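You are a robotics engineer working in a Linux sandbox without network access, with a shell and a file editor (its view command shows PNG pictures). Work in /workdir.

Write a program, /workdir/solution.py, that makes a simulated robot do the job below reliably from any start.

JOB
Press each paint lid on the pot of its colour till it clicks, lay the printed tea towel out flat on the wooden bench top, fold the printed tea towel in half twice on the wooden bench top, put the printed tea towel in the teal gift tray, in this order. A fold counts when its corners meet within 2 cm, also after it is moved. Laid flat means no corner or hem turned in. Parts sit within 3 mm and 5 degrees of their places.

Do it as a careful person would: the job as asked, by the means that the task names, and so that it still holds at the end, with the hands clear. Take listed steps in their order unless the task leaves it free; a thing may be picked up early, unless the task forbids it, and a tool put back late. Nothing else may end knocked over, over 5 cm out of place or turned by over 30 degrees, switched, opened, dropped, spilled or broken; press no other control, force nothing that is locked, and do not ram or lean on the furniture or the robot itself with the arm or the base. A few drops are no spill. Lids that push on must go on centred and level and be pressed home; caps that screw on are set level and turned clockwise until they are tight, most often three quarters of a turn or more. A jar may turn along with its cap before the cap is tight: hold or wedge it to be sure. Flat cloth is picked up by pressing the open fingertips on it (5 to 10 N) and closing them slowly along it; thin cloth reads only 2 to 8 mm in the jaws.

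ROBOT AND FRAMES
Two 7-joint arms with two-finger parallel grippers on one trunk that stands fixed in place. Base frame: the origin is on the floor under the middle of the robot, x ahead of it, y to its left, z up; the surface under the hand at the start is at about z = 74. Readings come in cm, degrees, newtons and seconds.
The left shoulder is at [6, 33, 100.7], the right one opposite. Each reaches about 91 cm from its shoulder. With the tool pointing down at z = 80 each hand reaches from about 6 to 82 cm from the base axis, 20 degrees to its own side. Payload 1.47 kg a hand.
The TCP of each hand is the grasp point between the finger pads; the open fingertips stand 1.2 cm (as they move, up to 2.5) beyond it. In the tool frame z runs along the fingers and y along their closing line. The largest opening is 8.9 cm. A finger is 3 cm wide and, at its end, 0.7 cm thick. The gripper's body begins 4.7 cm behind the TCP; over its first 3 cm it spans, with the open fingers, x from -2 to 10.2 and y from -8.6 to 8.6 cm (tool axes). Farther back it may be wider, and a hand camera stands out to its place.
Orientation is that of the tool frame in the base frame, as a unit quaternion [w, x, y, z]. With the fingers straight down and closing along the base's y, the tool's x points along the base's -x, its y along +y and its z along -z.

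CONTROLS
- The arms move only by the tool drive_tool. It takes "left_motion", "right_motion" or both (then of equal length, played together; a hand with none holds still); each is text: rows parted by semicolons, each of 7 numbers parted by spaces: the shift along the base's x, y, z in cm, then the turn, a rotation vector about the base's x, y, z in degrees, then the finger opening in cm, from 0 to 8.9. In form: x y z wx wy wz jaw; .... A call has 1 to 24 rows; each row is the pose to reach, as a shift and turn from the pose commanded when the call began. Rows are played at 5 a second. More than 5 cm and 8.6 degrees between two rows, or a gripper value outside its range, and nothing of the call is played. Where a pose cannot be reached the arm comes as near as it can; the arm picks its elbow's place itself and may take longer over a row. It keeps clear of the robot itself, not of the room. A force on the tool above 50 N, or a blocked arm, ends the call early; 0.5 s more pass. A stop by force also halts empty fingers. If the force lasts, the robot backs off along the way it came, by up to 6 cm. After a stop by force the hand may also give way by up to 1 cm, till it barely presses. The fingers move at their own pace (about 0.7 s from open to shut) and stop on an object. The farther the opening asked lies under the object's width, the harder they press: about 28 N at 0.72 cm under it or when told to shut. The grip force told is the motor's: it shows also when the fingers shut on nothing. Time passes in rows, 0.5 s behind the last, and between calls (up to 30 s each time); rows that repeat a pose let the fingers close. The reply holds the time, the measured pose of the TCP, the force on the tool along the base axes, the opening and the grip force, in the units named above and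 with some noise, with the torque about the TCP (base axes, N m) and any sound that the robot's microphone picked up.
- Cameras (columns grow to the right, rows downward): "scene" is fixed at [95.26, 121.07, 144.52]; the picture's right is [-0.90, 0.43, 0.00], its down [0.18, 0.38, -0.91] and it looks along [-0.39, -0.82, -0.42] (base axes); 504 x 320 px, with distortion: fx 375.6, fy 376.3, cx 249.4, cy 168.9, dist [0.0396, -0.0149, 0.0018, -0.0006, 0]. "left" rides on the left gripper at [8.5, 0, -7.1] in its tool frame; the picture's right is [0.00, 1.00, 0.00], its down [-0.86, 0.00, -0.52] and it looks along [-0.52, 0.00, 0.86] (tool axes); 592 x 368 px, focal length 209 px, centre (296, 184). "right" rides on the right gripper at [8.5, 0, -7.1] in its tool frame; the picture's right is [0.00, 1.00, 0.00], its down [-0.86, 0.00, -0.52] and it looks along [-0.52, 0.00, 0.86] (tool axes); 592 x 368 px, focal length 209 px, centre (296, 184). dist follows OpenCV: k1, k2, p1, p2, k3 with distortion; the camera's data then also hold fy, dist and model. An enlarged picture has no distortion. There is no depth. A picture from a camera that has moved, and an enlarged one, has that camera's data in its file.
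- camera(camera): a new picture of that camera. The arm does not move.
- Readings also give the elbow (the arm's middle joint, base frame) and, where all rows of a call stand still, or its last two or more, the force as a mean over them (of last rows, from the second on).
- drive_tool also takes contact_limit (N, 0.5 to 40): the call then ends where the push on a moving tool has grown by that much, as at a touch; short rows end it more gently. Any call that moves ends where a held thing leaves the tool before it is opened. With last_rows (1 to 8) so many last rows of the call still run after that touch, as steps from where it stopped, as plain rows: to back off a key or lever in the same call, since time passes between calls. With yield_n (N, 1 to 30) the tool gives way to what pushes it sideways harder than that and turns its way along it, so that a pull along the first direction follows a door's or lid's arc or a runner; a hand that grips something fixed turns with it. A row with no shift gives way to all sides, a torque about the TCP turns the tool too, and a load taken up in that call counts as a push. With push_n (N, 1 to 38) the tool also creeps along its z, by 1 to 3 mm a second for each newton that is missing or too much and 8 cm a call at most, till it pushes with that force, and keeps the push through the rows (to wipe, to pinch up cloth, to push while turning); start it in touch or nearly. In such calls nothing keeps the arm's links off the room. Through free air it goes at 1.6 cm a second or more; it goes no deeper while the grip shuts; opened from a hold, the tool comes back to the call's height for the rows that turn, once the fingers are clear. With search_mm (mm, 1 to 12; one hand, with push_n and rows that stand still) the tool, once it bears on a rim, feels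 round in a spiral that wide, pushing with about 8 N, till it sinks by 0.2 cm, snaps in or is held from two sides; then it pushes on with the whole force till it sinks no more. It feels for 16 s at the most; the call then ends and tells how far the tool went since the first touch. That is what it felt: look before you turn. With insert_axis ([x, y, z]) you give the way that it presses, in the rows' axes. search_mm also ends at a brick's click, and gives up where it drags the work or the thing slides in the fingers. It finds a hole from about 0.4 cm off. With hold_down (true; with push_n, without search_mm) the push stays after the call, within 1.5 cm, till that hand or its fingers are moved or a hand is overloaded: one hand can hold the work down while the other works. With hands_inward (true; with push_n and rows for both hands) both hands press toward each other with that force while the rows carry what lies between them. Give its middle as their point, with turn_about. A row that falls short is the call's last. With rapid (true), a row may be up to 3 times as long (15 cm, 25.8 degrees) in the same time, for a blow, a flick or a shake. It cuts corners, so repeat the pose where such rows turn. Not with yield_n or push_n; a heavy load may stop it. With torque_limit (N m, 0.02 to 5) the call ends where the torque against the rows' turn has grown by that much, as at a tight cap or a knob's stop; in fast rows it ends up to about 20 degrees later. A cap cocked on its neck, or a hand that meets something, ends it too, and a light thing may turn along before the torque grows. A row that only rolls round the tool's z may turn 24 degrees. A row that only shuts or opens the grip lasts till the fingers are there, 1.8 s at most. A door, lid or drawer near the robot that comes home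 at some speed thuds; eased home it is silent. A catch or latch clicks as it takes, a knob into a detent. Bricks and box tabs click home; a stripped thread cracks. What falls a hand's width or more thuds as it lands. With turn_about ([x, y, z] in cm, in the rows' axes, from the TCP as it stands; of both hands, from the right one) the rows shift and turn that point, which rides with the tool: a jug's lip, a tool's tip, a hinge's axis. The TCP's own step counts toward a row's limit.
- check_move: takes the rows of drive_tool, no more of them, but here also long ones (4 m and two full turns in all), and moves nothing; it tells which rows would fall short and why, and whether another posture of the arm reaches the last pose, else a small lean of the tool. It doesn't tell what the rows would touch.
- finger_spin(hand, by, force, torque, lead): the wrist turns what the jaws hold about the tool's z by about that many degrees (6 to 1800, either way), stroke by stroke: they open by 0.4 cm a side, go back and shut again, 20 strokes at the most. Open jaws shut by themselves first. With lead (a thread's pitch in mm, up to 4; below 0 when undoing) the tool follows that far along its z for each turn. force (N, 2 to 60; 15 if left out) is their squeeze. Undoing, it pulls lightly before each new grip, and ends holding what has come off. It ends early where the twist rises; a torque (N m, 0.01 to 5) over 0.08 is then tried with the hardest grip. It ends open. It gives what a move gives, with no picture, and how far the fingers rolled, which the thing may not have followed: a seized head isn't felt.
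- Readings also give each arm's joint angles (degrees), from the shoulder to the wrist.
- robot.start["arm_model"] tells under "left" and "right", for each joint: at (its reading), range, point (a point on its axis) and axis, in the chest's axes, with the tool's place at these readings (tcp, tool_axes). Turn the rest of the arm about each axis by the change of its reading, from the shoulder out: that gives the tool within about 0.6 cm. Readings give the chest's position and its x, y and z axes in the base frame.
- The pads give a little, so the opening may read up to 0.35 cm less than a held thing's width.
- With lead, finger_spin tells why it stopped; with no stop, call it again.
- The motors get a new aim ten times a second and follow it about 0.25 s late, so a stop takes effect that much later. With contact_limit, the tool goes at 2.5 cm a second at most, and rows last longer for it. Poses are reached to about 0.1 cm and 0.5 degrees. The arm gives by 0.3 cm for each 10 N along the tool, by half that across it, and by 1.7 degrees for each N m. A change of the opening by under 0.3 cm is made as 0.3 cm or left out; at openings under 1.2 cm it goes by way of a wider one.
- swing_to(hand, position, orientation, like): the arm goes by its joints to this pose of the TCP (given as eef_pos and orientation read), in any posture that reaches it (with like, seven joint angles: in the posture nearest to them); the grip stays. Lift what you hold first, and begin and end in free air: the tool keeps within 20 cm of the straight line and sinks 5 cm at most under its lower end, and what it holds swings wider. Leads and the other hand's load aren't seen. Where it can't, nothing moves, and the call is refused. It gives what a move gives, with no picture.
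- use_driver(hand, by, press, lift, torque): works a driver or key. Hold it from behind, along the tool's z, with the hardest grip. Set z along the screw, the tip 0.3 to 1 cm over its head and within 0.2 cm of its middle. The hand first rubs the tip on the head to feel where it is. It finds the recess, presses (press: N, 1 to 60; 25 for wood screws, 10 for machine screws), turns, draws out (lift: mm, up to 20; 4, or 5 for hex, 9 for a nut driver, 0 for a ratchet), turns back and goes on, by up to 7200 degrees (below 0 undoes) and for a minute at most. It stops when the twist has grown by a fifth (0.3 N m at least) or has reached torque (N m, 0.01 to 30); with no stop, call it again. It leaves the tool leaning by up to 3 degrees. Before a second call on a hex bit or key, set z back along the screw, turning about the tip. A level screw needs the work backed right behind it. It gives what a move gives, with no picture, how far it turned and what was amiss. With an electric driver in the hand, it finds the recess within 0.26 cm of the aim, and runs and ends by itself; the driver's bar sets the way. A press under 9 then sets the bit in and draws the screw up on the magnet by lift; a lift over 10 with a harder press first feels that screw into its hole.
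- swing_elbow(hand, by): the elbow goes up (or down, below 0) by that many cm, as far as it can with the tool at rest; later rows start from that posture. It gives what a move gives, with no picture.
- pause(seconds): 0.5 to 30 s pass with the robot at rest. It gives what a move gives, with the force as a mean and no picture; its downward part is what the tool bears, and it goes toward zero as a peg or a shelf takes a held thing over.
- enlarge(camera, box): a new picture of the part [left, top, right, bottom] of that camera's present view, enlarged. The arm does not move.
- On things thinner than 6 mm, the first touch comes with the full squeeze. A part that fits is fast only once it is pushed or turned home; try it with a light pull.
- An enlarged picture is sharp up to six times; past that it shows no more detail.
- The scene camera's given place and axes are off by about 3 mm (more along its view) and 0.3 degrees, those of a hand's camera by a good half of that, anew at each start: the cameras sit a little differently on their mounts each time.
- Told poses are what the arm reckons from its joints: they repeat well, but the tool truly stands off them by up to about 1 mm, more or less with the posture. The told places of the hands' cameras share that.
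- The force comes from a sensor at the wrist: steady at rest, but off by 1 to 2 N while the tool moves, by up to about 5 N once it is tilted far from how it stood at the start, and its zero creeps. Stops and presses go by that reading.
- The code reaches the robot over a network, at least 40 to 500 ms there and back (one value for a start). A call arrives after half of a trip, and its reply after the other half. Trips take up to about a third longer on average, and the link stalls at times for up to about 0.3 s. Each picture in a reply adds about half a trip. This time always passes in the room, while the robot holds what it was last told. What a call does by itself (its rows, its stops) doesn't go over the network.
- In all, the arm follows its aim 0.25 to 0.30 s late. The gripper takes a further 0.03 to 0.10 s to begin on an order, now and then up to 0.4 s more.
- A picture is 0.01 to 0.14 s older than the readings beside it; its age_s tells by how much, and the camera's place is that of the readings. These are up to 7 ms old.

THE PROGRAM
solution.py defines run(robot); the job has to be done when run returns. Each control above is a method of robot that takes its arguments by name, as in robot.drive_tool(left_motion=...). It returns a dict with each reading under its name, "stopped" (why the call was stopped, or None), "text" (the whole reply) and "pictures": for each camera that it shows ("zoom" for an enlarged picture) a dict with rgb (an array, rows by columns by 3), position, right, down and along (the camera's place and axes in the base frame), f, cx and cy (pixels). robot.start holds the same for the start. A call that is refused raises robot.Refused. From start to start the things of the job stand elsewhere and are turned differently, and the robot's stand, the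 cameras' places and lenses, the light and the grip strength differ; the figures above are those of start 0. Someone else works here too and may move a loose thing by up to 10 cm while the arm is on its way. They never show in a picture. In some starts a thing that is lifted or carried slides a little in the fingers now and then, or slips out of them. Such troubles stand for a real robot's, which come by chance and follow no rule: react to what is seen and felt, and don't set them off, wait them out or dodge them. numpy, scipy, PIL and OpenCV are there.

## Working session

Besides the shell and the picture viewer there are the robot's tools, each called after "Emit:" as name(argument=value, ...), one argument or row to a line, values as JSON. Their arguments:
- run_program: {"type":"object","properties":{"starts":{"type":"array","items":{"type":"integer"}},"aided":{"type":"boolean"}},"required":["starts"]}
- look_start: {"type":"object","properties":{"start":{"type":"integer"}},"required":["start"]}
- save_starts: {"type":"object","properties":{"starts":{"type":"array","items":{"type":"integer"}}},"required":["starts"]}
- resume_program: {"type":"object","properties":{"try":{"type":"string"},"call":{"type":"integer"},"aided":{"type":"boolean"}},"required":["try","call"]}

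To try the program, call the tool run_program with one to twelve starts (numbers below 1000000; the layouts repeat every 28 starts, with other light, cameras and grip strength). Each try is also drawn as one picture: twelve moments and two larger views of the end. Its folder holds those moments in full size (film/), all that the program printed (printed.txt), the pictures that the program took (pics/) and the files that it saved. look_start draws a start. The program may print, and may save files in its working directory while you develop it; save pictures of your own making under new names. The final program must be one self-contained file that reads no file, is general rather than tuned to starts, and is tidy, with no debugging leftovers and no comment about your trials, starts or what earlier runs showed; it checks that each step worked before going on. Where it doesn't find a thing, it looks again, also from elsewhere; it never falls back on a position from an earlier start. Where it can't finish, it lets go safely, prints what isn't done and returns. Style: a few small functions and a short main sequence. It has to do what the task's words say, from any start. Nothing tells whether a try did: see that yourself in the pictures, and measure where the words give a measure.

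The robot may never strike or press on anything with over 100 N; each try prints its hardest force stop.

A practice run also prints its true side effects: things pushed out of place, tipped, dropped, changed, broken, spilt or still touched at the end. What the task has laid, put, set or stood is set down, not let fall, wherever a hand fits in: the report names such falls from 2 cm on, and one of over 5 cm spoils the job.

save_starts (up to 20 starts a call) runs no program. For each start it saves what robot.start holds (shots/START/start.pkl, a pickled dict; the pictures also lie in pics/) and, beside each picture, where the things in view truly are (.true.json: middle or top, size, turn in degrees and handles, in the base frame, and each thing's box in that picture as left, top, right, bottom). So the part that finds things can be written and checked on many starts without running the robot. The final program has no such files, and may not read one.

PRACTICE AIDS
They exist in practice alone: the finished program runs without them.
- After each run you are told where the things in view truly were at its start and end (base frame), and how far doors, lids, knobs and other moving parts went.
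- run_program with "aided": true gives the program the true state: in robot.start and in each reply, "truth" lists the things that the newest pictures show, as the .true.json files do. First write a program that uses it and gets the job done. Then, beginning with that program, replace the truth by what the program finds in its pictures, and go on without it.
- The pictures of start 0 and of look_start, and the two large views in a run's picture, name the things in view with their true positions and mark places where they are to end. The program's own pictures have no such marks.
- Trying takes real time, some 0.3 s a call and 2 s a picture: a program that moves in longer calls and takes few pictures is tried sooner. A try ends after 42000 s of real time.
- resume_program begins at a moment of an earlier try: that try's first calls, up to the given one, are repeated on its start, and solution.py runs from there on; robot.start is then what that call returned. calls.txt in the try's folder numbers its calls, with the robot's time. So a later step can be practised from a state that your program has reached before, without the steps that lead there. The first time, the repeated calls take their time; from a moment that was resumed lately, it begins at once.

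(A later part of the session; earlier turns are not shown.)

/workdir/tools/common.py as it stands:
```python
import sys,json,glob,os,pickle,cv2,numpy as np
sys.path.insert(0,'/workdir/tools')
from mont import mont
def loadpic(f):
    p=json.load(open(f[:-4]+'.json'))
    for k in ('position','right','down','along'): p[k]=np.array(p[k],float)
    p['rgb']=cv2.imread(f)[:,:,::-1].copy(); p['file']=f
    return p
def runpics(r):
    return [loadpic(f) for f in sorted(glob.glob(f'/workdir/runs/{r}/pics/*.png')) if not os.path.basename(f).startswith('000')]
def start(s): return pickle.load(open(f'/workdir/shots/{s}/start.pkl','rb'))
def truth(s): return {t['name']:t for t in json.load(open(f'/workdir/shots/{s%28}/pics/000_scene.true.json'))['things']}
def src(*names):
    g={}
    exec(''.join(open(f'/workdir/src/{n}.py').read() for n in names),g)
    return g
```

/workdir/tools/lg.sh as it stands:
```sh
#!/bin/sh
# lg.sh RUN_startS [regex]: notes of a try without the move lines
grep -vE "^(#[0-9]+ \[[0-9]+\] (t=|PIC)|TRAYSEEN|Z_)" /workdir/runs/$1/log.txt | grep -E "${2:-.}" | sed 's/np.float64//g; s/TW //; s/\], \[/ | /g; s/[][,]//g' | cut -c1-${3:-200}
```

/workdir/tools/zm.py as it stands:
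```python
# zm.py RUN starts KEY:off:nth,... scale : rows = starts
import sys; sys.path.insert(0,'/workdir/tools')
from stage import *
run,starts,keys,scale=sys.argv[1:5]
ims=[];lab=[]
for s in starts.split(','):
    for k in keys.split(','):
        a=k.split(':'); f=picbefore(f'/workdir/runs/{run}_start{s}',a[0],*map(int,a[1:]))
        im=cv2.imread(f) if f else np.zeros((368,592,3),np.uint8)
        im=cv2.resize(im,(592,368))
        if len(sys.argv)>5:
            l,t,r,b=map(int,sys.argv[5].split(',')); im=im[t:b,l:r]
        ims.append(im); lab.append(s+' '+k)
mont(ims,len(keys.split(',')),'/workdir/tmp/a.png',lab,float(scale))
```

```bash
cd /workdir && for s in 249 251 272 279 256 276; do echo "== $s"; tools/lg.sh 030_start$s "VIEW_flat|SETBACK|ENDS|BEHIND|HELD|TAILS|LOOSE|LAID|FOLDED|HUNG|^END|Error|NOTE" 190; done
```

```text
== 249
VIEW_flat 0 False None 0.33 (81.1 53.1 0.1) (73.6 52.7 0.1) (77.7 48.5 0.8) (79.5 52.5 1.3) xy 7.5 xyz 7.5 open 0.21 top 6.3 (64.1 42.8 (0.69))
NOTE U30.1/4.5/0.08
VIEW_flat 1 False 90 0.92 (33.2 -14.6 0.2) (40.7 20.0 0.1) (85.0 13.8 0.4) (82.7 -17.8 0.5) xy 59.1 xyz 59.1 open 0.88 top 2.5 (32.8 -14.6 (0.0)) (40.2 20.0 (0.0)) (82.6 -18.2 (0.0))
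ENDS 1 0 40.39 19.8 33.04 -14.78 (33.2 -14.6 0.2) (40.7 20.0 0.1) (85.0 13.8 0.4) (82.7 -17.8 0.5) xy 59.1 xyz 59.1 open 0.88 top 2.5
HELD True 0.25 0.25 42.7 16.7 76.53 36.44 -13.1 76.55 (35.9 -15.2 2.5) (43.3 19.2 2.5) (85.1 13.6 0.4) (82.3 -17.9 0.6) xy 57.0 xyz 57.0 open 0.85 top 3.9
NOTE U30.9/1.1/-0.01
VIEW_flat 2 True 90 1.05 (83.4 -18.6 1.6) (83.2 16.2 1.6) (35.2 17.2 0.6) (34.9 -17.8 0.1) xy 60.0 xyz 60.0 open 1.0 top 1.7 (34.7 -18.4 (0.0)) (34.8 17.2 (0.0)) (84.2 -18.4 (0.21)) (83.9 16
ENDS 1 0 35.01 17.43 34.68 -18.26 (83.4 -18.6 1.6) (83.2 16.2 1.6) (35.2 17.2 0.6) (34.9 -17.8 0.1) xy 60.0 xyz 60.0 open 1.0 top 1.7
HELD True 0.25 0.25 37.96 15.87 76.64 37.58 -16.95 76.52 (83.0 -18.8 1.6) (83.0 16.3 1.6) (38.0 17.1 3.3) (37.6 -17.7 2.5) xy 57.6 xyz 57.6 open 0.95 top 4.0
TAILS 60.23 16.08 61.17 -19.08 -0.52 (60.7 -18.8 1.6) (59.6 16.1 1.6) (45.1 16.3 13.6) (45.3 -18.4 13.0) xy 38.4 xyz 40.2 open 0.52 top 14.4
LOOSE (61.6 -18.8 1.1) (60.7 16.2 0.6) (60.9 16.1 0.9) (60.8 -18.8 1.5) xy 35.0 xyz 35.0 open 0.52 top 1.8
LAID (61.6 -18.8 1.1) (60.7 16.2 0.6) (60.9 16.1 0.9) (60.8 -18.8 1.5) xy 35.0 xyz 35.0 open 0.52 top 1.8
FOLDED 25.67 37.42 892.4 (61.6 -18.8 1.1) (60.7 16.2 0.6) (60.9 16.1 0.9) (60.8 -18.8 1.5) xy 35.0 xyz 35.0 open 0.52 top 1.8
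ENDS 2 0 61.21 16.04 37.11 16.83 (61.6 -18.8 1.1) (60.7 16.2 0.6) (60.9 16.1 0.9) (60.8 -18.8 1.5) xy 35.0 xyz 35.0 open 0.52 top 1.8
BEHIND 0.0 0.0
HELD True 0.25 0.67 59.91 8.86 80.39 39.58 8.36 80.02 (61.2 -18.4 1.0) (59.3 9.0 7.2) (60.3 8.7 8.3) (60.5 -18.1 1.5) xy 27.5 xyz 28.2 open 0.42 top 8.3
TAILS 61.12 -17.55 37.7 -16.95 -0.69 (61.2 -18.4 1.0) (59.7 -8.6 7.8) (60.7 -7.9 8.9) (60.5 -18.1 1.5) xy 10.5 xyz 13.1 open 0.3 top 8.9
LOOSE (61.3 -18.8 0.5) (60.1 -17.1 1.0) (61.7 -18.4 1.2) (61.0 -18.5 1.0) xy 2.1 xyz 2.1 open 0.27 top 3.9
LAID (61.2 -18.7 0.4) (60.3 -17.2 1.0) (61.6 -18.3 0.9) (61.0 -18.4 0.7) xy 1.7 xyz 1.8 open 0.27 top 3.7
FOLDED 18.6 25.82 447.28 (61.2 -18.7 0.4) (60.3 -17.2 1.0) (61.6 -18.3 0.9) (61.0 -18.4 0.7) xy 1.7 xyz 1.8 open 0.27 top 3.7
ENDS 4 0 37.21 -16.15 61.94 -18.64 (61.2 -18.7 0.4) (60.3 -17.2 1.0) (61.6 -18.3 0.9) (61.0 -18.4 0.7) xy 1.7 xyz 1.8 open 0.27 top 3.7
BEHIND 0.0 0.0
HELD True 0.36 0.28 40.95 -8.26 80.11 61.56 -11.36 80.22 (60.9 -11.5 6.3) (61.4 -11.3 7.0) (61.6 -11.3 7.3) (60.6 -11.5 7.1) xy 1.0 xyz 1.2 open 0.22 top 8.0
HUNG (53.6 27.3 22.2) (53.6 26.4 22.7) (53.4 26.2 23.1) (53.5 27.3 23.1) xy 1.1 xyz 1.4 open 0.12 top 24.1
LOOSE (36.2 24.7 0.5) (37.1 24.8 1.4) (35.7 24.1 1.5) (34.7 25.0 1.6) xy 2.4 xyz 2.4 open 0.26 top 3.7
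LAID (36.1 24.6 0.5) (37.0 24.4 1.3) (35.5 23.8 1.1) (34.5 24.8 1.1) xy 2.5 xyz 2.5 open 0.26 top 3.6
END (36.1 24.6 0.5) (37.0 24.4 1.3) (35.5 23.8 1.1) (34.5 24.8 1.1) xy 2.5 xyz 2.5 open 0.26 top 3.6
== 251
VIEW_flat 0 False None 0.29 (80.6 41.1 0.1) (73.2 41.5 0.1) (76.7 36.9 0.8) (79.0 40.7 1.2) xy 7.4 xyz 7.4 open 0.21 top 6.3 (62.5 33.7 (0.21))
NOTE U32.1/7.2/-0.16
VIEW_flat 1 False 90 1.02 (34.7 -27.1 0.7) (36.3 7.6 0.1) (83.6 5.5 0.1) (83.4 -28.2 0.1) xy 59.2 xyz 59.2 open 0.97 top 1.6 (33.6 -26.8 (0.0)) (35.6 8.1 (0.0)) (83.2 -28.0 (0.0))
ENDS 1 0 36.25 7.35 34.19 -27.24 (34.7 -27.1 0.7) (36.3 7.6 0.1) (83.6 5.5 0.1) (83.4 -28.2 0.1) xy 59.2 xyz 59.2 open 0.97 top 1.6
HELD True 0.29 0.83 39.13 4.7 76.61 37.21 -24.94 76.53 (37.5 -25.9 4.3) (39.2 7.3 2.6) (83.6 5.5 0.1) (83.2 -28.4 0.1) xy 56.7 xyz 56.7 open 0.93 top 4.3
NOTE U30.9/4.3/0.01
VIEW_flat 2 True 90 1.05 (83.6 -27.5 1.1) (82.7 7.3 1.6) (35.0 8.3 0.4) (34.9 -26.4 1.1) xy 60.4 xyz 60.4 open 0.99 top 1.7 (34.2 -26.3 (0.0)) (34.8 8.8 (0.0)) (84.1 -26.9 (0.0)) (83.6 7.9 (
ENDS 1 0 35.22 8.26 34.45 -26.25 (83.6 -27.5 1.1) (82.7 7.3 1.6) (35.0 8.3 0.4) (34.9 -26.4 1.1) xy 60.4 xyz 60.4 open 0.99 top 1.7
HELD True 0.24 0.16 38.14 6.84 76.54 37.38 -24.86 76.63 (83.3 -27.9 1.0) (82.7 6.9 1.6) (38.1 8.4 3.1) (37.4 -25.3 4.6) xy 58.0 xyz 58.0 open 0.96 top 4.6
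TAILS 59.96 7.4 61.6 -26.84 -0.24 (61.5 -27.0 1.1) (59.1 7.6 1.6) (44.9 7.5 13.6) (45.1 -26.0 14.9) xy 38.3 xyz 40.3 open 0.51 top 14.9
LOOSE (61.9 -27.5 0.4) (60.1 7.3 1.0) (60.2 7.3 1.5) (61.2 -25.9 0.6) xy 34.8 xyz 34.9 open 0.49 top 2.0
LAID (61.9 -27.5 0.4) (60.1 7.3 1.0) (60.2 7.3 1.5) (61.2 -25.9 0.6) xy 34.8 xyz 34.9 open 0.49 top 2.0
FOLDED 25.3 37.48 880.8 (61.9 -27.5 0.4) (60.1 7.3 1.0) (60.2 7.3 1.5) (61.2 -25.9 0.6) xy 34.8 xyz 34.9 open 0.49 top 2.0
ENDS 2 0 60.31 7.34 36.25 7.21 (61.9 -27.5 0.4) (60.1 7.3 1.0) (60.2 7.3 1.5) (61.2 -25.9 0.6) xy 34.8 xyz 34.9 open 0.49 top 2.0
SETBACK a hand fell short 'finish' 'fold_across' 'turn_over' 'take_edge' 'close_on' 'stroke' 'carry'
VIEW_flat 0 False None 0.54 (62.0 -27.5 0.5) (60.7 7.5 0.9) (61.2 7.4 1.2) (61.2 -25.8 0.7) xy 35.0 xyz 35.0 open 0.5 top 2.0 (61.1 8.4 (0.0))
SETBACK no two opposite corners found 'flatten' 'take_diagonal'
VIEW_flat 0 False None 0.25 (81.0 -35.4 0.3) (66.2 -18.5 0.1) (59.5 -9.1 0.4) (71.3 -21.9 0.4) xy 34.0 xyz 34.0 open 0.26 top 5.7 (56.0 -18.9 (0.86))
    raise TimeoutError("late")
TimeoutError: late
== 272
VIEW_flat 0 False None 0.24 (67.8 36.0 0.1) (60.4 36.1 0.1) (64.1 31.7 0.8) (66.2 35.6 1.3) xy 7.4 xyz 7.4 open 0.21 top 6.3 (50.5 26.7 (0.74))
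NOTE U32.0/6.1/0.14
VIEW_flat 1 False 90 0.99 (27.0 -27.3 0.1) (27.2 7.5 0.1) (74.0 8.2 1.3) (76.2 -24.2 0.5) xy 58.9 xyz 58.9 open 0.94 top 1.8 (26.4 -27.4 (0.0)) (26.6 7.8 (0.0)) (76.3 -24.9 (0.0))
ENDS 1 0 26.81 7.2 26.69 -27.85 (27.0 -27.3 0.1) (27.2 7.5 0.1) (74.0 8.2 1.3) (76.2 -24.2 0.5) xy 58.9 xyz 58.9 open 0.94 top 1.8
HELD True 0.28 0.28 29.75 4.87 76.62 29.52 -25.41 76.53 (29.4 -27.2 2.6) (29.7 7.1 2.7) (74.1 8.1 1.3) (76.0 -24.4 0.6) xy 57.0 xyz 57.0 open 0.9 top 4.0
NOTE U30.9/3.1/0.00
VIEW_flat 2 True 90 1.07 (75.1 -25.0 1.5) (74.4 9.0 1.7) (26.5 10.1 0.7) (26.4 -24.8 0.1) xy 59.9 xyz 60.0 open 1.0 top 1.7 (26.4 -25.1 (0.0)) (26.4 10.4 (0.0)) (76.6 -25.4 (0.0)) (76.4 9.4 
ENDS 1 0 26.31 9.98 26.4 -25.1 (75.1 -25.0 1.5) (74.4 9.0 1.7) (26.5 10.1 0.7) (26.4 -24.8 0.1) xy 59.9 xyz 60.0 open 1.0 top 1.7
HELD True 0.28 0.28 29.3 8.6 76.59 29.34 -23.62 76.63 (74.7 -25.2 1.5) (74.1 9.1 1.7) (29.3 9.6 3.8) (29.3 -24.8 2.5) xy 57.2 xyz 57.2 open 0.95 top 4.1
TAILS 56.17 9.67 57.73 -25.64 0.27 (56.6 -24.9 1.5) (55.2 9.2 1.7) (41.1 8.9 14.2) (40.9 -25.4 12.9) xy 37.4 xyz 39.3 open 0.52 top 14.5
LOOSE (57.3 -24.9 1.1) (56.9 9.4 0.6) (57.4 9.1 0.7) (57.3 -24.9 2.1) xy 34.3 xyz 34.3 open 0.51 top 2.1
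LAID (57.3 -24.9 1.1) (56.9 9.4 0.6) (57.4 9.1 0.7) (57.3 -24.9 2.1) xy 34.3 xyz 34.3 open 0.51 top 2.1
FOLDED 25.87 37.42 902.08 (57.3 -24.9 1.1) (56.9 9.4 0.6) (57.4 9.1 0.7) (57.3 -24.9 2.1) xy 34.3 xyz 34.3 open 0.51 top 2.1
ENDS 2 0 57.3 9.45 33.31 10.45 (57.3 -24.9 1.1) (56.9 9.4 0.6) (57.4 9.1 0.7) (57.3 -24.9 2.1) xy 34.3 xyz 34.3 open 0.51 top 2.1
BEHIND 0.0 0.0
HELD True 0.24 0.63 55.33 1.48 79.93 35.52 1.91 79.87 (56.9 -24.6 1.1) (55.9 1.3 6.6) (56.6 1.3 6.8) (56.8 -24.7 2.1) xy 26.0 xyz 26.5 open 0.41 top 7.7
TAILS 57.46 -16.86 33.97 -18.25 -0.48 (57.6 -16.8 1.1) (56.4 -6.8 7.7) (57.1 -6.8 7.9) (57.5 -16.8 2.1) xy 10.1 xyz 12.1 open 0.28 top 8.8
LOOSE (58.4 -18.4 0.4) (56.8 -17.6 1.2) (57.7 -18.8 2.0) (58.6 -18.9 1.6) xy 2.2 xyz 2.3 open 0.27 top 3.4
LAID (58.1 -18.4 0.4) (56.7 -17.7 1.0) (57.6 -18.9 1.7) (58.5 -18.9 1.5) xy 2.2 xyz 2.2 open 0.27 top 2.6
FOLDED 27.2 18.39 466.4 (58.1 -18.4 0.4) (56.7 -17.7 1.0) (57.6 -18.9 1.7) (58.5 -18.9 1.5) xy 2.2 xyz 2.2 open 0.27 top 2.6
ENDS 4 0 34.37 -21.03 58.87 -19.0 (58.1 -18.4 0.4) (56.7 -17.7 1.0) (57.6 -18.9 1.7) (58.5 -18.9 1.5) xy 2.2 xyz 2.2 open 0.27 top 2.6
BEHIND 0.0 0.0
HELD True 0.38 0.38 36.65 -12.52 80.04 56.61 -11.03 80.13 (57.1 -11.9 6.0) (56.2 -11.0 7.4) (56.1 -11.2 8.4) (57.1 -11.1 7.0) xy 1.3 xyz 2.7 open 0.19 top 8.4
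HUNG (43.5 19.2 21.6) (43.7 20.0 23.4) (43.6 20.3 24.5) (43.5 19.4 23.0) xy 1.1 xyz 3.1 open 0.08 top 24.5
LOOSE (28.1 19.6 0.5) (28.0 20.2 1.6) (26.6 20.2 2.1) (27.6 19.5 0.9) xy 1.6 xyz 2.3 open 0.26 top 2.9
LAID (28.2 19.5 0.5) (27.9 20.1 1.3) (26.3 20.0 1.5) (27.6 19.4 0.7) xy 2.0 xyz 2.2 open 0.26 top 3.0
END (28.2 19.5 0.5) (27.9 20.1 1.3) (26.3 20.0 1.5) (27.6 19.4 0.7) xy 2.0 xyz 2.2 open 0.26 top 3.0
== 279
VIEW_flat 0 False None 0.23 (80.6 41.1 0.1) (73.2 41.6 0.1) (76.7 36.9 0.8) (79.0 40.8 1.2) xy 7.4 xyz 7.4 open 0.21 top 6.3 (62.7 32.6 (0.26))
SETBACK the fingers did not get the corner 'flatten' 'take_ear'
VIEW_flat 0 False None 0.25 (36.9 -34.5 0.7) (44.8 -5.5 2.5) (34.8 5.5 1.4) (42.8 -1.9 3.6) xy 40.1 xyz 40.1 open 0.25 top 4.3 
NOTE U33.3/3.5/-0.02
VIEW_flat 1 False 90 0.99 (83.6 7.0 1.2) (84.6 -26.6 0.1) (35.4 -28.6 0.3) (35.8 6.2 0.2) xy 59.9 xyz 59.9 open 0.95 top 2.3 (35.3 -29.0 (0.0)) (35.9 6.4 (0.12)) (84.7 -26.7 (0.17))
ENDS 1 0 35.62 6.32 35.28 -28.94 (83.6 7.0 1.2) (84.6 -26.6 0.1) (35.4 -28.6 0.3) (35.8 6.2 0.2) xy 59.9 xyz 59.9 open 0.95 top 2.3
HELD True 0.24 1.04 38.61 3.78 76.63 38.23 -26.53 76.51 (83.2 7.5 0.9) (84.4 -26.8 0.1) (37.8 -28.4 2.9) (38.5 5.2 2.5) xy 57.9 xyz 57.9 open 0.91 top 4.1
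NOTE U30.9/1.4/0.02
VIEW_flat 2 True 90 1.05 (36.0 9.8 0.1) (35.5 -25.4 1.6) (84.2 -27.3 0.8) (84.4 6.6 1.3) xy 60.8 xyz 60.8 open 1.0 top 1.6 (35.1 -25.5 (0.0)) (35.9 9.4 (0.0)) (84.7 -27.5 (0.0)) (85.4 7.2 (0
ENDS 1 0 36.15 10.02 35.58 -25.73 (36.0 9.8 0.1) (35.5 -25.4 1.6) (84.2 -27.3 0.8) (84.4 6.6 1.3) xy 60.8 xyz 60.8 open 1.0 top 1.6
HELD True 0.24 0.19 39.1 8.65 76.53 38.52 -24.35 76.48 (39.1 9.7 2.5) (38.5 -25.3 4.2) (84.1 -27.4 0.8) (84.3 6.7 1.3) xy 58.3 xyz 58.3 open 0.95 top 4.2
TAILS 62.53 8.26 63.5 -26.45 -1.03 (46.1 7.6 13.0) (45.3 -27.2 14.7) (63.1 -26.2 0.8) (61.4 7.6 1.3) xy 38.3 xyz 40.6 open 0.55 top 14.7
LOOSE (62.7 8.2 2.2) (63.6 -26.4 0.7) (63.2 -26.2 0.6) (62.1 7.9 0.9) xy 34.6 xyz 34.6 open 0.5 top 2.2
LAID (62.7 8.2 2.2) (63.6 -26.4 0.7) (63.2 -26.2 0.6) (62.1 7.9 0.9) xy 34.6 xyz 34.6 open 0.5 top 2.2
FOLDED 24.78 37.02 869.84 (62.7 8.2 2.2) (63.6 -26.4 0.7) (63.2 -26.2 0.6) (62.1 7.9 0.9) xy 34.6 xyz 34.6 open 0.5 top 2.2
ENDS 2 0 62.89 8.25 39.3 8.31 (62.7 8.2 2.2) (63.6 -26.4 0.7) (63.2 -26.2 0.6) (62.1 7.9 0.9) xy 34.6 xyz 34.6 open 0.5 top 2.2
BEHIND 0.0 0.0
HELD True 0.24 0.29 60.56 0.64 80.0 41.94 -0.07 79.92 (60.8 0.6 8.1) (63.2 -26.3 0.7) (62.8 -26.1 0.6) (60.3 0.7 6.6) xy 27.2 xyz 28.0 open 0.41 top 8.1
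TAILS 63.45 -16.02 39.71 -18.16 0.25 (61.0 -6.8 9.0) (63.4 -16.3 0.7) (63.0 -16.0 0.5) (60.4 -7.2 7.5) xy 9.8 xyz 12.8 open 0.3 top 9.0
LOOSE (63.6 -16.2 1.8) (63.4 -16.2 0.3) (63.0 -16.0 0.2) (61.1 -15.0 1.2) xy 2.8 xyz 2.8 open 0.26 top 2.8
LAID (63.9 -16.8 0.7) (63.5 -16.2 0.2) (63.1 -15.9 0.1) (61.5 -15.2 1.0) xy 2.9 xyz 2.9 open 0.27 top 2.2
FOLDED 25.82 18.66 445.44 (63.9 -16.8 0.7) (63.5 -16.2 0.2) (63.1 -15.9 0.1) (61.5 -15.2 1.0) xy 2.9 xyz 2.9 open 0.27 top 2.2
ENDS 4 0 39.43 -18.5 63.94 -16.29 (63.9 -16.8 0.7) (63.5 -16.2 0.2) (63.1 -15.9 0.1) (61.5 -15.2 1.0) xy 2.9 xyz 2.9 open 0.27 top 2.2
BEHIND 0.0 0.0
HELD True 0.45 0.29 41.61 -9.98 80.05 60.83 -8.79 80.04 (60.7 -8.6 6.0) (60.5 -8.8 6.2) (62.0 -15.1 2.1) (59.8 -8.8 5.8) xy 6.7 xyz 7.7 open 0.2 top 7.4
SETBACK a hand fell short 'finish' 'put_in_tray' 'carry'
VIEW_flat 0 False None 0.21 (78.7 -12.4 0.8) (78.0 -15.9 0.5) (57.3 -14.1 0.1) (56.3 -7.4 0.1) xy 23.3 xyz 23.3 open 0.21 top 6.0 
    raise TimeoutError("late")
TimeoutError: late
== 256
VIEW_flat 0 False None 0.23 (72.5 37.9 0.1) (65.1 37.4 0.1) (69.1 33.1 0.7) (71.0 37.3 1.3) xy 7.4 xyz 7.4 open 0.21 top 6.4 (55.9 27.9 (0.43))
NOTE U30.6/5.0/0.07
VIEW_flat 1 False 90 0.92 (30.5 -29.1 0.1) (36.1 4.8 0.1) (79.0 1.9 0.1) (79.3 -31.2 0.9) xy 57.6 xyz 57.6 open 0.88 top 2.0 (29.8 -28.7 (0.0)) (35.8 5.4 (0.0)) (79.6 -31.3 (0.0))
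ENDS 1 0 36.07 4.7 30.37 -29.26 (30.5 -29.1 0.1) (36.1 4.8 0.1) (79.0 1.9 0.1) (79.3 -31.2 0.9) xy 57.6 xyz 57.6 open 0.88 top 2.0
HELD True 0.25 0.25 38.61 1.79 76.51 33.56 -27.3 76.53 (33.4 -28.2 4.8) (38.9 4.2 2.4) (79.0 1.9 0.1) (79.0 -31.2 1.0) xy 54.6 xyz 54.8 open 0.83 top 4.8
NOTE U30.9/5.7/0.00
VIEW_flat 2 True 90 1.05 (79.8 -31.8 0.1) (78.6 2.7 1.6) (30.6 3.9 0.1) (30.6 -31.1 0.5) xy 60.8 xyz 60.8 open 1.0 top 1.6 (30.2 -30.8 (0.0)) (30.6 4.6 (0.0)) (79.9 -31.1 (0.0)) (79.6 3.0 (0
ENDS 1 0 30.73 4.01 30.38 -30.76 (79.8 -31.8 0.1) (78.6 2.7 1.6) (30.6 3.9 0.1) (30.6 -31.1 0.5) xy 60.8 xyz 60.8 open 1.0 top 1.6
HELD True 0.25 0.29 33.71 2.46 76.64 33.36 -29.38 76.62 (79.4 -32.0 0.1) (78.5 2.7 1.6) (33.7 3.7 2.6) (33.2 -31.0 2.6) xy 58.0 xyz 58.0 open 0.96 top 4.1
TAILS 56.36 2.78 57.34 -31.39 -0.59 (57.6 -31.5 0.1) (55.4 2.7 1.6) (40.9 2.9 13.0) (40.9 -31.8 12.9) xy 38.2 xyz 40.4 open 0.52 top 14.4
LOOSE (57.7 -31.4 0.1) (55.8 2.7 1.6) (51.8 2.6 0.6) (56.0 -32.0 1.9) xy 34.9 xyz 34.9 open 0.49 top 3.1
LAID (57.7 -31.4 0.1) (55.8 2.7 1.6) (51.8 2.6 0.6) (56.0 -32.0 1.9) xy 34.9 xyz 34.9 open 0.49 top 3.1
FOLDED 24.53 37.21 846.24 (57.7 -31.4 0.1) (55.8 2.7 1.6) (51.8 2.6 0.6) (56.0 -32.0 1.9) xy 34.9 xyz 34.9 open 0.49 top 3.1
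ENDS 2 0 56.02 2.57 32.49 3.85 (57.7 -31.4 0.1) (55.8 2.7 1.6) (51.8 2.6 0.6) (56.0 -32.0 1.9) xy 34.9 xyz 34.9 open 0.49 top 3.1
BEHIND 0.0 0.0
HELD False 0.11 0.4 54.6 -4.76 80.51 34.67 -4.65 80.01 (57.5 -31.0 0.1) (53.3 -4.3 6.4) (49.8 -2.5 6.2) (55.8 -31.3 1.9) xy 29.5 xyz 30.1 open 0.4 top 8.5
ENDS 2 0.4 56.49 1.82 32.56 3.89 (58.1 -30.2 0.1) (54.8 2.9 1.1) (50.5 3.9 1.0) (56.4 -30.5 1.9) xy 34.9 xyz 34.9 open 0.48 top 3.1
BEHIND 0.0 0.0
HELD True 0.32 0.22 54.6 -5.43 80.26 34.46 -4.8 80.02 (58.8 -29.1 0.1) (52.9 -4.9 7.4) (49.0 -4.6 6.5) (57.4 -28.9 2.0) xy 26.4 xyz 27.2 open 0.37 top 8.5
TAILS 62.25 -11.8 38.11 -14.95 0.33 (62.5 -11.8 0.1) (54.0 -8.6 8.2) (51.3 -11.4 7.2) (61.7 -11.5 2.0) xy 11.2 xyz 13.3 open 0.26 top 9.4
LOOSE (62.7 -13.5 0.1) (59.4 -12.3 1.8) (56.6 -14.0 3.1) (62.4 -13.2 1.6) xy 6.1 xyz 6.8 open 0.23 top 4.7
LAID (63.0 -13.8 0.1) (60.5 -12.8 1.9) (59.6 -17.3 0.1) (63.0 -13.5 1.3) xy 5.1 xyz 5.2 open 0.24 top 3.5
FOLDED 25.03 19.05 399.84 (63.0 -13.8 0.1) (60.5 -12.8 1.9) (59.6 -17.3 0.1) (63.0 -13.5 1.3) xy 5.1 xyz 5.2 open 0.24 top 3.5
ENDS 4 0 39.23 -14.82 62.76 -12.83 (63.0 -13.8 0.1) (60.5 -12.8 1.9) (59.6 -17.3 0.1) (63.0 -13.5 1.3) xy 5.1 xyz 5.2 open 0.24 top 3.5
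BEHIND 0.0 0.78
HELD False 0.29 0.5 41.49 -6.31 80.04 61.03 -5.76 80.16 (62.5 -13.7 0.1) (59.9 -6.0 7.3) (55.4 -6.2 8.2) (60.6 -6.0 8.5) xy 10.3 xyz 13.1 open 0.21 top 9.2
ENDS 4 0.4 41.31 -18.05 62.09 -19.04 (63.4 -15.9 0.1) (61.8 -13.9 1.9) (59.8 -18.9 0.1) (64.0 -15.4 1.5) xy 5.5 xyz 5.7 open 0.27 top 3.6
SETBACK the edge is out of shape 'finish' 'put_in_tray' 'take_edge'
VIEW_flat 0 False None 0.28 (63.4 -15.9 0.1) (61.8 -13.9 1.9) (59.8 -18.9 0.1) (64.0 -15.4 1.5) xy 5.5 xyz 5.7 open 0.27 top 3.6 
    raise TimeoutError("late")
TimeoutError: late
== 276
VIEW_flat 0 False None 0.23 (67.9 40.7 0.1) (60.5 40.2 0.1) (64.6 36.1 0.8) (66.4 40.2 1.3) xy 7.4 xyz 7.4 open 0.21 top 6.3 (51.5 30.1 (0.5))
SETBACK the fingers did not get the corner 'flatten' 'take_ear'
VIEW_flat 0 False None 0.33 (24.7 -30.2 0.1) (28.7 -33.2 3.3) (26.1 5.4 2.2) (28.6 4.0 0.1) xy 38.7 xyz 38.7 open 0.34 top 4.5 
SETBACK the fingers did not get the corner 'flatten' 'take_ear'
VIEW_flat 0 False None 0.25 (25.8 8.4 0.9) (33.1 3.0 0.1) (26.0 -28.8 0.2) (36.6 -16.2 0.2) xy 37.2 xyz 37.2 open 0.27 top 5.1 
NOTE U28.0/11.9/-0.26
VIEW_flat 1 False 90 0.95 (75.2 3.9 0.7) (71.9 -26.4 0.1) (27.0 -31.6 0.7) (26.5 3.4 0.4) xy 59.9 xyz 59.9 open 0.91 top 1.5 (26.4 3.6 (0.02)) (25.2 -30.5 (0.72)) (75.2 4.8 (0.9))
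ENDS 1 0 26.37 3.45 26.95 -31.51 (75.2 3.9 0.7) (71.9 -26.4 0.1) (27.0 -31.6 0.7) (26.5 3.4 0.4) xy 59.9 xyz 59.9 open 0.91 top 1.5
HELD True 0.27 0.27 29.33 1.13 76.6 29.74 -28.99 76.52 (75.1 4.1 1.1) (71.8 -26.4 0.1) (29.8 -30.8 3.9) (29.3 2.3 2.7) xy 57.2 xyz 57.3 open 0.85 top 4.6
NOTE U30.9/5.8/-0.01
VIEW_flat 2 True 90 1.03 (27.1 4.5 0.8) (29.5 -29.2 0.8) (76.9 -28.2 0.1) (75.8 5.5 1.1) xy 59.6 xyz 59.6 open 0.98 top 1.7 (26.5 4.6 (0.0)) (76.5 6.5 (0.0)) (77.4 -27.8 (0.19)) (29.1 -29.9 
ENDS 1 0 27.25 4.84 29.5 -30.29 (27.1 4.5 0.8) (29.5 -29.2 0.8) (76.9 -28.2 0.1) (75.8 5.5 1.1) xy 59.6 xyz 59.6 open 0.98 top 1.7
HELD True 0.19 0.19 30.35 3.68 76.52 31.86 -28.82 76.21 (30.3 4.9 3.9) (31.8 -28.9 2.8) (77.0 -28.2 0.1) (75.4 5.7 1.1) xy 57.2 xyz 57.4 open 0.94 top 4.0
TAILS 58.47 4.48 58.11 -30.05 -0.67 (40.7 6.3 14.4) (41.3 -27.2 13.6) (58.0 -30.1 0.1) (57.7 3.6 1.1) xy 40.3 xyz 42.8 open 0.56 top 14.8
LOOSE (58.2 4.3 1.1) (58.0 -29.4 1.9) (59.1 -30.2 0.1) (58.0 4.2 0.9) xy 34.5 xyz 34.5 open 0.51 top 1.9
LAID (58.2 4.3 1.1) (58.0 -29.4 1.9) (59.1 -30.2 0.1) (58.0 4.2 0.9) xy 34.5 xyz 34.5 open 0.51 top 1.9
FOLDED 25.29 37.05 880.76 (58.2 4.3 1.1) (58.0 -29.4 1.9) (59.1 -30.2 0.1) (58.0 4.2 0.9) xy 34.5 xyz 34.5 open 0.51 top 1.9
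ENDS 2 0 58.35 4.4 34.1 3.88 (58.2 4.3 1.1) (58.0 -29.4 1.9) (59.1 -30.2 0.1) (58.0 4.2 0.9) xy 34.5 xyz 34.5 open 0.51 top 1.9
BEHIND 0.0 0.0
HELD True 0.27 0.27 57.15 -2.91 80.29 36.93 -4.38 80.04 (56.6 -2.8 8.5) (57.5 -29.1 1.9) (58.6 -30.0 0.1) (57.3 -2.9 7.0) xy 27.3 xyz 28.5 open 0.41 top 8.5
TAILS 60.02 -15.38 36.55 -18.41 -0.59 (57.1 -7.7 9.0) (58.7 -14.4 1.8) (59.8 -15.2 0.1) (57.2 -7.4 7.6) xy 8.2 xyz 11.9 open 0.27 top 9.3
LOOSE (60.6 -16.0 1.9) (59.7 -15.0 1.0) (59.8 -15.2 0.1) (59.5 -15.3 1.2) xy 1.3 xyz 2.1 open 0.27 top 3.4
LAID (61.0 -16.3 0.8) (60.0 -15.2 0.5) (59.9 -15.2 0.1) (59.9 -15.8 0.9) xy 1.6 xyz 1.7 open 0.27 top 3.4
FOLDED 26.13 18.69 454.48 (61.0 -16.3 0.8) (60.0 -15.2 0.5) (59.9 -15.2 0.1) (59.9 -15.8 0.9) xy 1.6 xyz 1.7 open 0.27 top 3.4
ENDS 4 0 36.47 -19.38 61.06 -15.97 (61.0 -16.3 0.8) (60.0 -15.2 0.5) (59.9 -15.2 0.1) (59.9 -15.8 0.9) xy 1.6 xyz 1.7 open 0.27 top 3.4
BEHIND 0.0 0.58
HELD False 0.41 0.27 38.38 -10.74 80.15 58.99 -8.93 80.21 (58.7 -9.1 6.9) (58.9 -9.0 6.7) (60.7 -16.5 0.1) (58.5 -9.1 8.1) xy 7.7 xyz 11.1 open 0.22 top 8.1
ENDS 4 0.4 37.91 -19.52 62.47 -17.55 (62.1 -17.6 1.0) (61.2 -16.7 0.4) (61.0 -16.7 0.1) (60.9 -17.3 1.3) xy 1.4 xyz 1.7 open 0.27 top 3.4
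BEHIND 0.0 0.26
HELD False 0.51 0.32 40.44 -10.95 80.22 60.49 -10.35 80.27 (60.0 -10.6 8.6) (60.2 -10.5 6.9) (60.9 -17.5 1.4) (59.6 -10.6 7.6) xy 7.0 xyz 10.0 open 0.2 top 8.6
ENDS 4 0.8 38.61 -18.96 63.42 -19.06 (63.2 -19.3 1.0) (62.1 -18.2 0.4) (61.7 -17.9 0.1) (61.2 -18.3 1.8) xy 2.2 xyz 2.4 open 0.27 top 3.5
BEHIND 0.0 0.0
HELD True 0.84 0.27 42.08 -10.43 80.1 61.83 -11.68 80.33 (60.6 -11.9 6.9) (61.1 -18.7 1.7) (61.4 -18.7 0.1) (61.1 -11.8 8.0) xy 6.9 xyz 10.5 open 0.21 top 8.9
HUNG (43.6 18.7 22.5) (37.5 33.9 4.6) (40.1 32.8 3.8) (43.6 17.8 23.6) xy 17.2 xyz 25.6 open 0.13 top 25.0
LOOSE (25.7 17.8 2.9) (33.4 32.4 0.5) (33.0 32.1 1.4) (26.5 17.7 3.0) xy 16.5 xyz 16.7 open 0.24 top 4.8
LAID (24.0 16.8 1.0) (33.5 32.4 0.5) (33.0 32.1 1.4) (25.2 16.7 1.8) xy 18.3 xyz 18.3 open 0.25 top 5.0
END (24.0 16.8 1.0) (33.5 32.4 0.5) (33.0 32.1 1.4) (25.2 16.7 1.8) xy 18.3 xyz 18.3 open 0.25 top 5.0
```

```bash
cd /workdir && for s in 244 248 279; do echo == $s; grep -B3 "SETBACK a hand fell short" runs/030_start$s/log.txt | cut -c1-420; done; for s in 237 251; do echo == $s; grep -B2 "SETBACK a hand fell short" runs/030_start$s/log.txt | cut -c1-420; done; for s in 225 272; do grep -B1 -E "^(VIEW_flat|FOLDED|END )" runs/030_start$s/log.txt | grep -oE "^#[0-9]+ \[[0-9]+\]|^[A-Z_a-z]+" | tr '\n' ' '; echo; done; grep -E "^#" runs/030_start225/log.txt | awk '{print $1,$2,$3}' | tail -100 | tr '\n' ';'
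```

```text
== 244
Z_edge 0.41 0.36
HELD True 0.41 0.36 [36.58, -12.16, 80.07] [56.24, -8.71, 80.14] TW (56.9 -8.8 5.9) (55.7 -8.8 7.6) (56.7 -8.6 7.5) (56.7 -8.7 7.0) xy 1.2 xyz 2.1 open 0.19 top 8.8
#152 [2959] t=282.5  l n=22 [37.97, -11.34, 91.66, 188.95, -0.36, 0.2] F[0.7, 0.0, 0.4] w0.41 j7=38 | r n=22 [57.89, -7.74, 93.98, 190.33, 0.36, -0.2] F[-0.7, -0.6, -0.7] w0.36 j7=15 |   ['left hand out of reach, approached as far as the arm can: row 5 (row 5: the arm would meet the other arm; short by 2.2 cm and 1.0 degrees)']
SETBACK a hand fell short ['finish', 'put_in_tray', 'carry']
== 248
Z_edge 0.39 0.31
HELD True 0.39 0.31 [39.1, -11.09, 80.12] [57.36, -8.84, 80.29] TW (58.4 -8.7 6.3) (57.2 -8.9 7.6) (56.2 -9.5 7.4) (58.4 -8.5 6.7) xy 2.4 xyz 2.6 open 0.19 top 7.6
#161 [2913] t=269.7  l n=19 [40.14, -10.3, 91.14, 186.77, 0.47, -0.2] F[0.4, 0.0, 0.1] w0.39 j7=41 | r n=19 [58.51, -7.38, 93.88, 188.49, -0.23, -0.02] F[-0.3, 0.2, -0.2] w0.31 j7=13 |   ['left hand out of reach, approached as far as the arm can: row 4 (row 4: the arm would meet the other arm; short by 3.0 cm and 2.0 degrees)']
SETBACK a hand fell short ['finish', 'put_in_tray', 'carry']
== 279
Z_edge 0.45 0.29
HELD True 0.45 0.29 [41.61, -9.98, 80.05] [60.83, -8.79, 80.04] TW (60.7 -8.6 6.0) (60.5 -8.8 6.2) (62.0 -15.1 2.1) (59.8 -8.8 5.8) xy 6.7 xyz 7.7 open 0.2 top 7.4
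#201 [3795] t=364.0  l n=20 [42.06, -9.51, 87.31, 180.69, -0.0, 0.34] F[0.1, -0.3, -0.6] w0.45 j7=37 | r n=20 [61.43, -7.99, 88.39, 190.33, -0.36, 0.2] F[-0.9, 0.0, -0.3] w0.29 j7=8 |   ['left hand out of reach, approached as far as the arm can: row 3 (row 3: the arm would meet the other arm; short by 1.0 cm and 1.0 degrees)']
SETBACK a hand fell short ['finish', 'put_in_tray', 'carry']
== 237
Z_scooped 0.2
#143 [2595] t=238.8  r n=4 [34.55, 15.44, 84.04, 176.79, 0.24, 0.34] F[-0.2, -0.7, 0.0] w4.35 j7=62 |   ['right hand out of reach, approached as far as the arm can: row 1 (row 1: the arm would meet the other arm; short by 2.9 cm and 3.0 degrees)']
SETBACK a hand fell short ['finish', 'fold_across', 'turn_over', 'take_edge', 'close_on', 'stroke', 'carry']
== 251
Z_scooped 0.29
#124 [2211] t=207.8  r n=4 [38.42, 5.04, 83.49, 178.85, 0.11, -0.92] F[-0.7, -0.4, 0.6] w4.45 j7=61 |   ['right hand out of reach, approached as far as the arm can: row 1 (row 1: the arm would meet the other arm; short by 2.1 cm and 2.0 degrees)']
SETBACK a hand fell short ['finish', 'fold_across', 'turn_over', 'take_edge', 'close_on', 'stroke', 'carry']
#7 [41] VIEW_flat #66 [1648] VIEW_flat #88 [1982] VIEW_flat #114 [2222] FOLDED #145 [2571] FOLDED #178 [3005] END 
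#7 [44] VIEW_flat #67 [1644] VIEW_flat #89 [1993] VIEW_flat #115 [2255] FOLDED #147 [2642] FOLDED #180 [3097] END 
#79 [1806] t=151.4;#80 [1817] t=152.2;#81 [1855] t=155.3;#82 [1913] t=160.2;#83 [1945] t=162.2;#84 [1968] t=165.5;#85 [1977] t=169.3;#86 [1979] t=170.2;#87 [1980] PIC;#88 [1982] PIC;#89 [1991] t=174.6;#90 [1992] PIC;#91 [1993] PIC;#92 [1996] t=176.2;#93 [2005] t=177.7;#94 [2015] t=178.4;#95 [2050] t=181.1;#96 [2063] t=182.1;#97 [2065] PIC;#98 [2067] PIC;#99 [2116] t=186.3;#100 [2117] PIC;#101 [2119] PIC;#102 [2143] t=188.7;#103 [2167] t=190.7;#104 [2169] PIC;#105 [2171] PIC;#106 [2202] t=194.1;#107 [2203] PIC;#108 [2203] PIC;#109 [2207] t=195.6;#110 [2208] PIC;#111 [2209] PIC;#112 [2218] t=199.6;#113 [2220] PIC;#114 [2222] PIC;#115 [2235] t=204.0;#116 [2236] PIC;#117 [2237] PIC;#118 [2245] t=206.4;#119 [2260] t=207.8;#120 [2272] t=208.7;#121 [2323] t=211.6;#122 [2352] t=213.6;#123 [2354] PIC;#124 [2357] PIC;#125 [2359] PIC;#126 [2361] PIC;#127 [2407] t=217.4;#128 [2409] PIC;#129 [2411] PIC;#130 [2442] t=219.7;#131 [2444] PIC;#132 [2446] PIC;#133 [2469] t=221.9;#134 [2470] PIC;#135 [2471] PIC;#136 [2479] t=223.7;#137 [2494] t=225.1;#138 [2503] t=225.9;#139 [2546] t=229.0;#140 [2560] t=230.4;#141 [2561] PIC;#142 [2562] PIC;#143 [2569] t=233.5;#144 [2570] PIC;#145 [2571] PIC;#146 [2580] t=237.8;#147 [2581] PIC;#148 [2582] PIC;#149 [2586] t=239.7;#150 [2596] t=241.1;#151 [2607] t=241.9;#152 [2650] t=244.5;#153 [2697] t=247.2;#154 [2699] PIC;#155 [2701] PIC;#156 [2703] PIC;#157 [2706] PIC;#158 [2774] t=252.4;#159 [2776] PIC;#160 [2778] PIC;#161 [2780] PIC;#162 [2833] t=256.1;#163 [2870] t=258.0;#164 [2873] PIC;#165 [2876] PIC;#166 [2900] t=260.2;#167 [2901] PIC;#168 [2902] PIC;#169 [2906] t=262.2;#170 [2917] t=263.6;#171 [2929] t=264.4;#172 [2974] t=267.3;#173 [2986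] t=269.3;#174 [2987] PIC;#175 [2988] PIC;#176 [3001] t=275.7;#177 [3004] t=277.1;#178 [3005] PIC;
```

```bash
cd /workdir && cat tools/stage.py | head -50; python tools/zm.py 030 225,244,272 Z_edge:1:2,Z_down:1:1,Z_loose:1:1,LAID:1:1 0.75
```

```text
# stage.py RUN KEY cols scale [offset] [nth] : montage of the picture taken just before the log line starting with KEY
import sys,re; sys.path.insert(0,'/workdir/tools')
from common import *
def picbefore(d,key,off=0,nth=0):
    k=None;ks=[]
    for l in open(d+'/log.txt'):
        m=re.search(r'PIC (\d+)',l)
        if m: k=int(m.group(1))
        if l.startswith(key): ks.append(k)
    if len(ks)<=nth or not ks: return None
    ps=[p for p in sorted(glob.glob(d+'/pics/*.png')) if not os.path.basename(p).startswith('000')]
    return ps[ks[nth]+off]
if __name__=='__main__':
    run,key,cols,scale=sys.argv[1],sys.argv[2],int(sys.argv[3]),float(sys.argv[4])
    off=int(sys.argv[5]) if len(sys.argv)>5 else 0
    nth=int(sys.argv[6]) if len(sys.argv)>6 else 0
    fs=[];lab=[]
    for d in sorted(glob.glob(f'/workdir/runs/{run}_start*'),key=lambda d:int(d.split('start')[-1])):
        f=picbefore(d,key,off,nth)
        if f: fs.append(f); lab.append(d.split('start')[-1]+' '+os.path.basename(f))
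    mont(fs,cols,'/workdir/tmp/a.png',lab,scale)
```

```bash
cd /workdir; python tools/zm.py 030 225,244,272 Z_edge:-1:2,Z_down:-1:1,Z_loose:-1:1,LAID:-1:1 0.75
```

```text
(no output)
```

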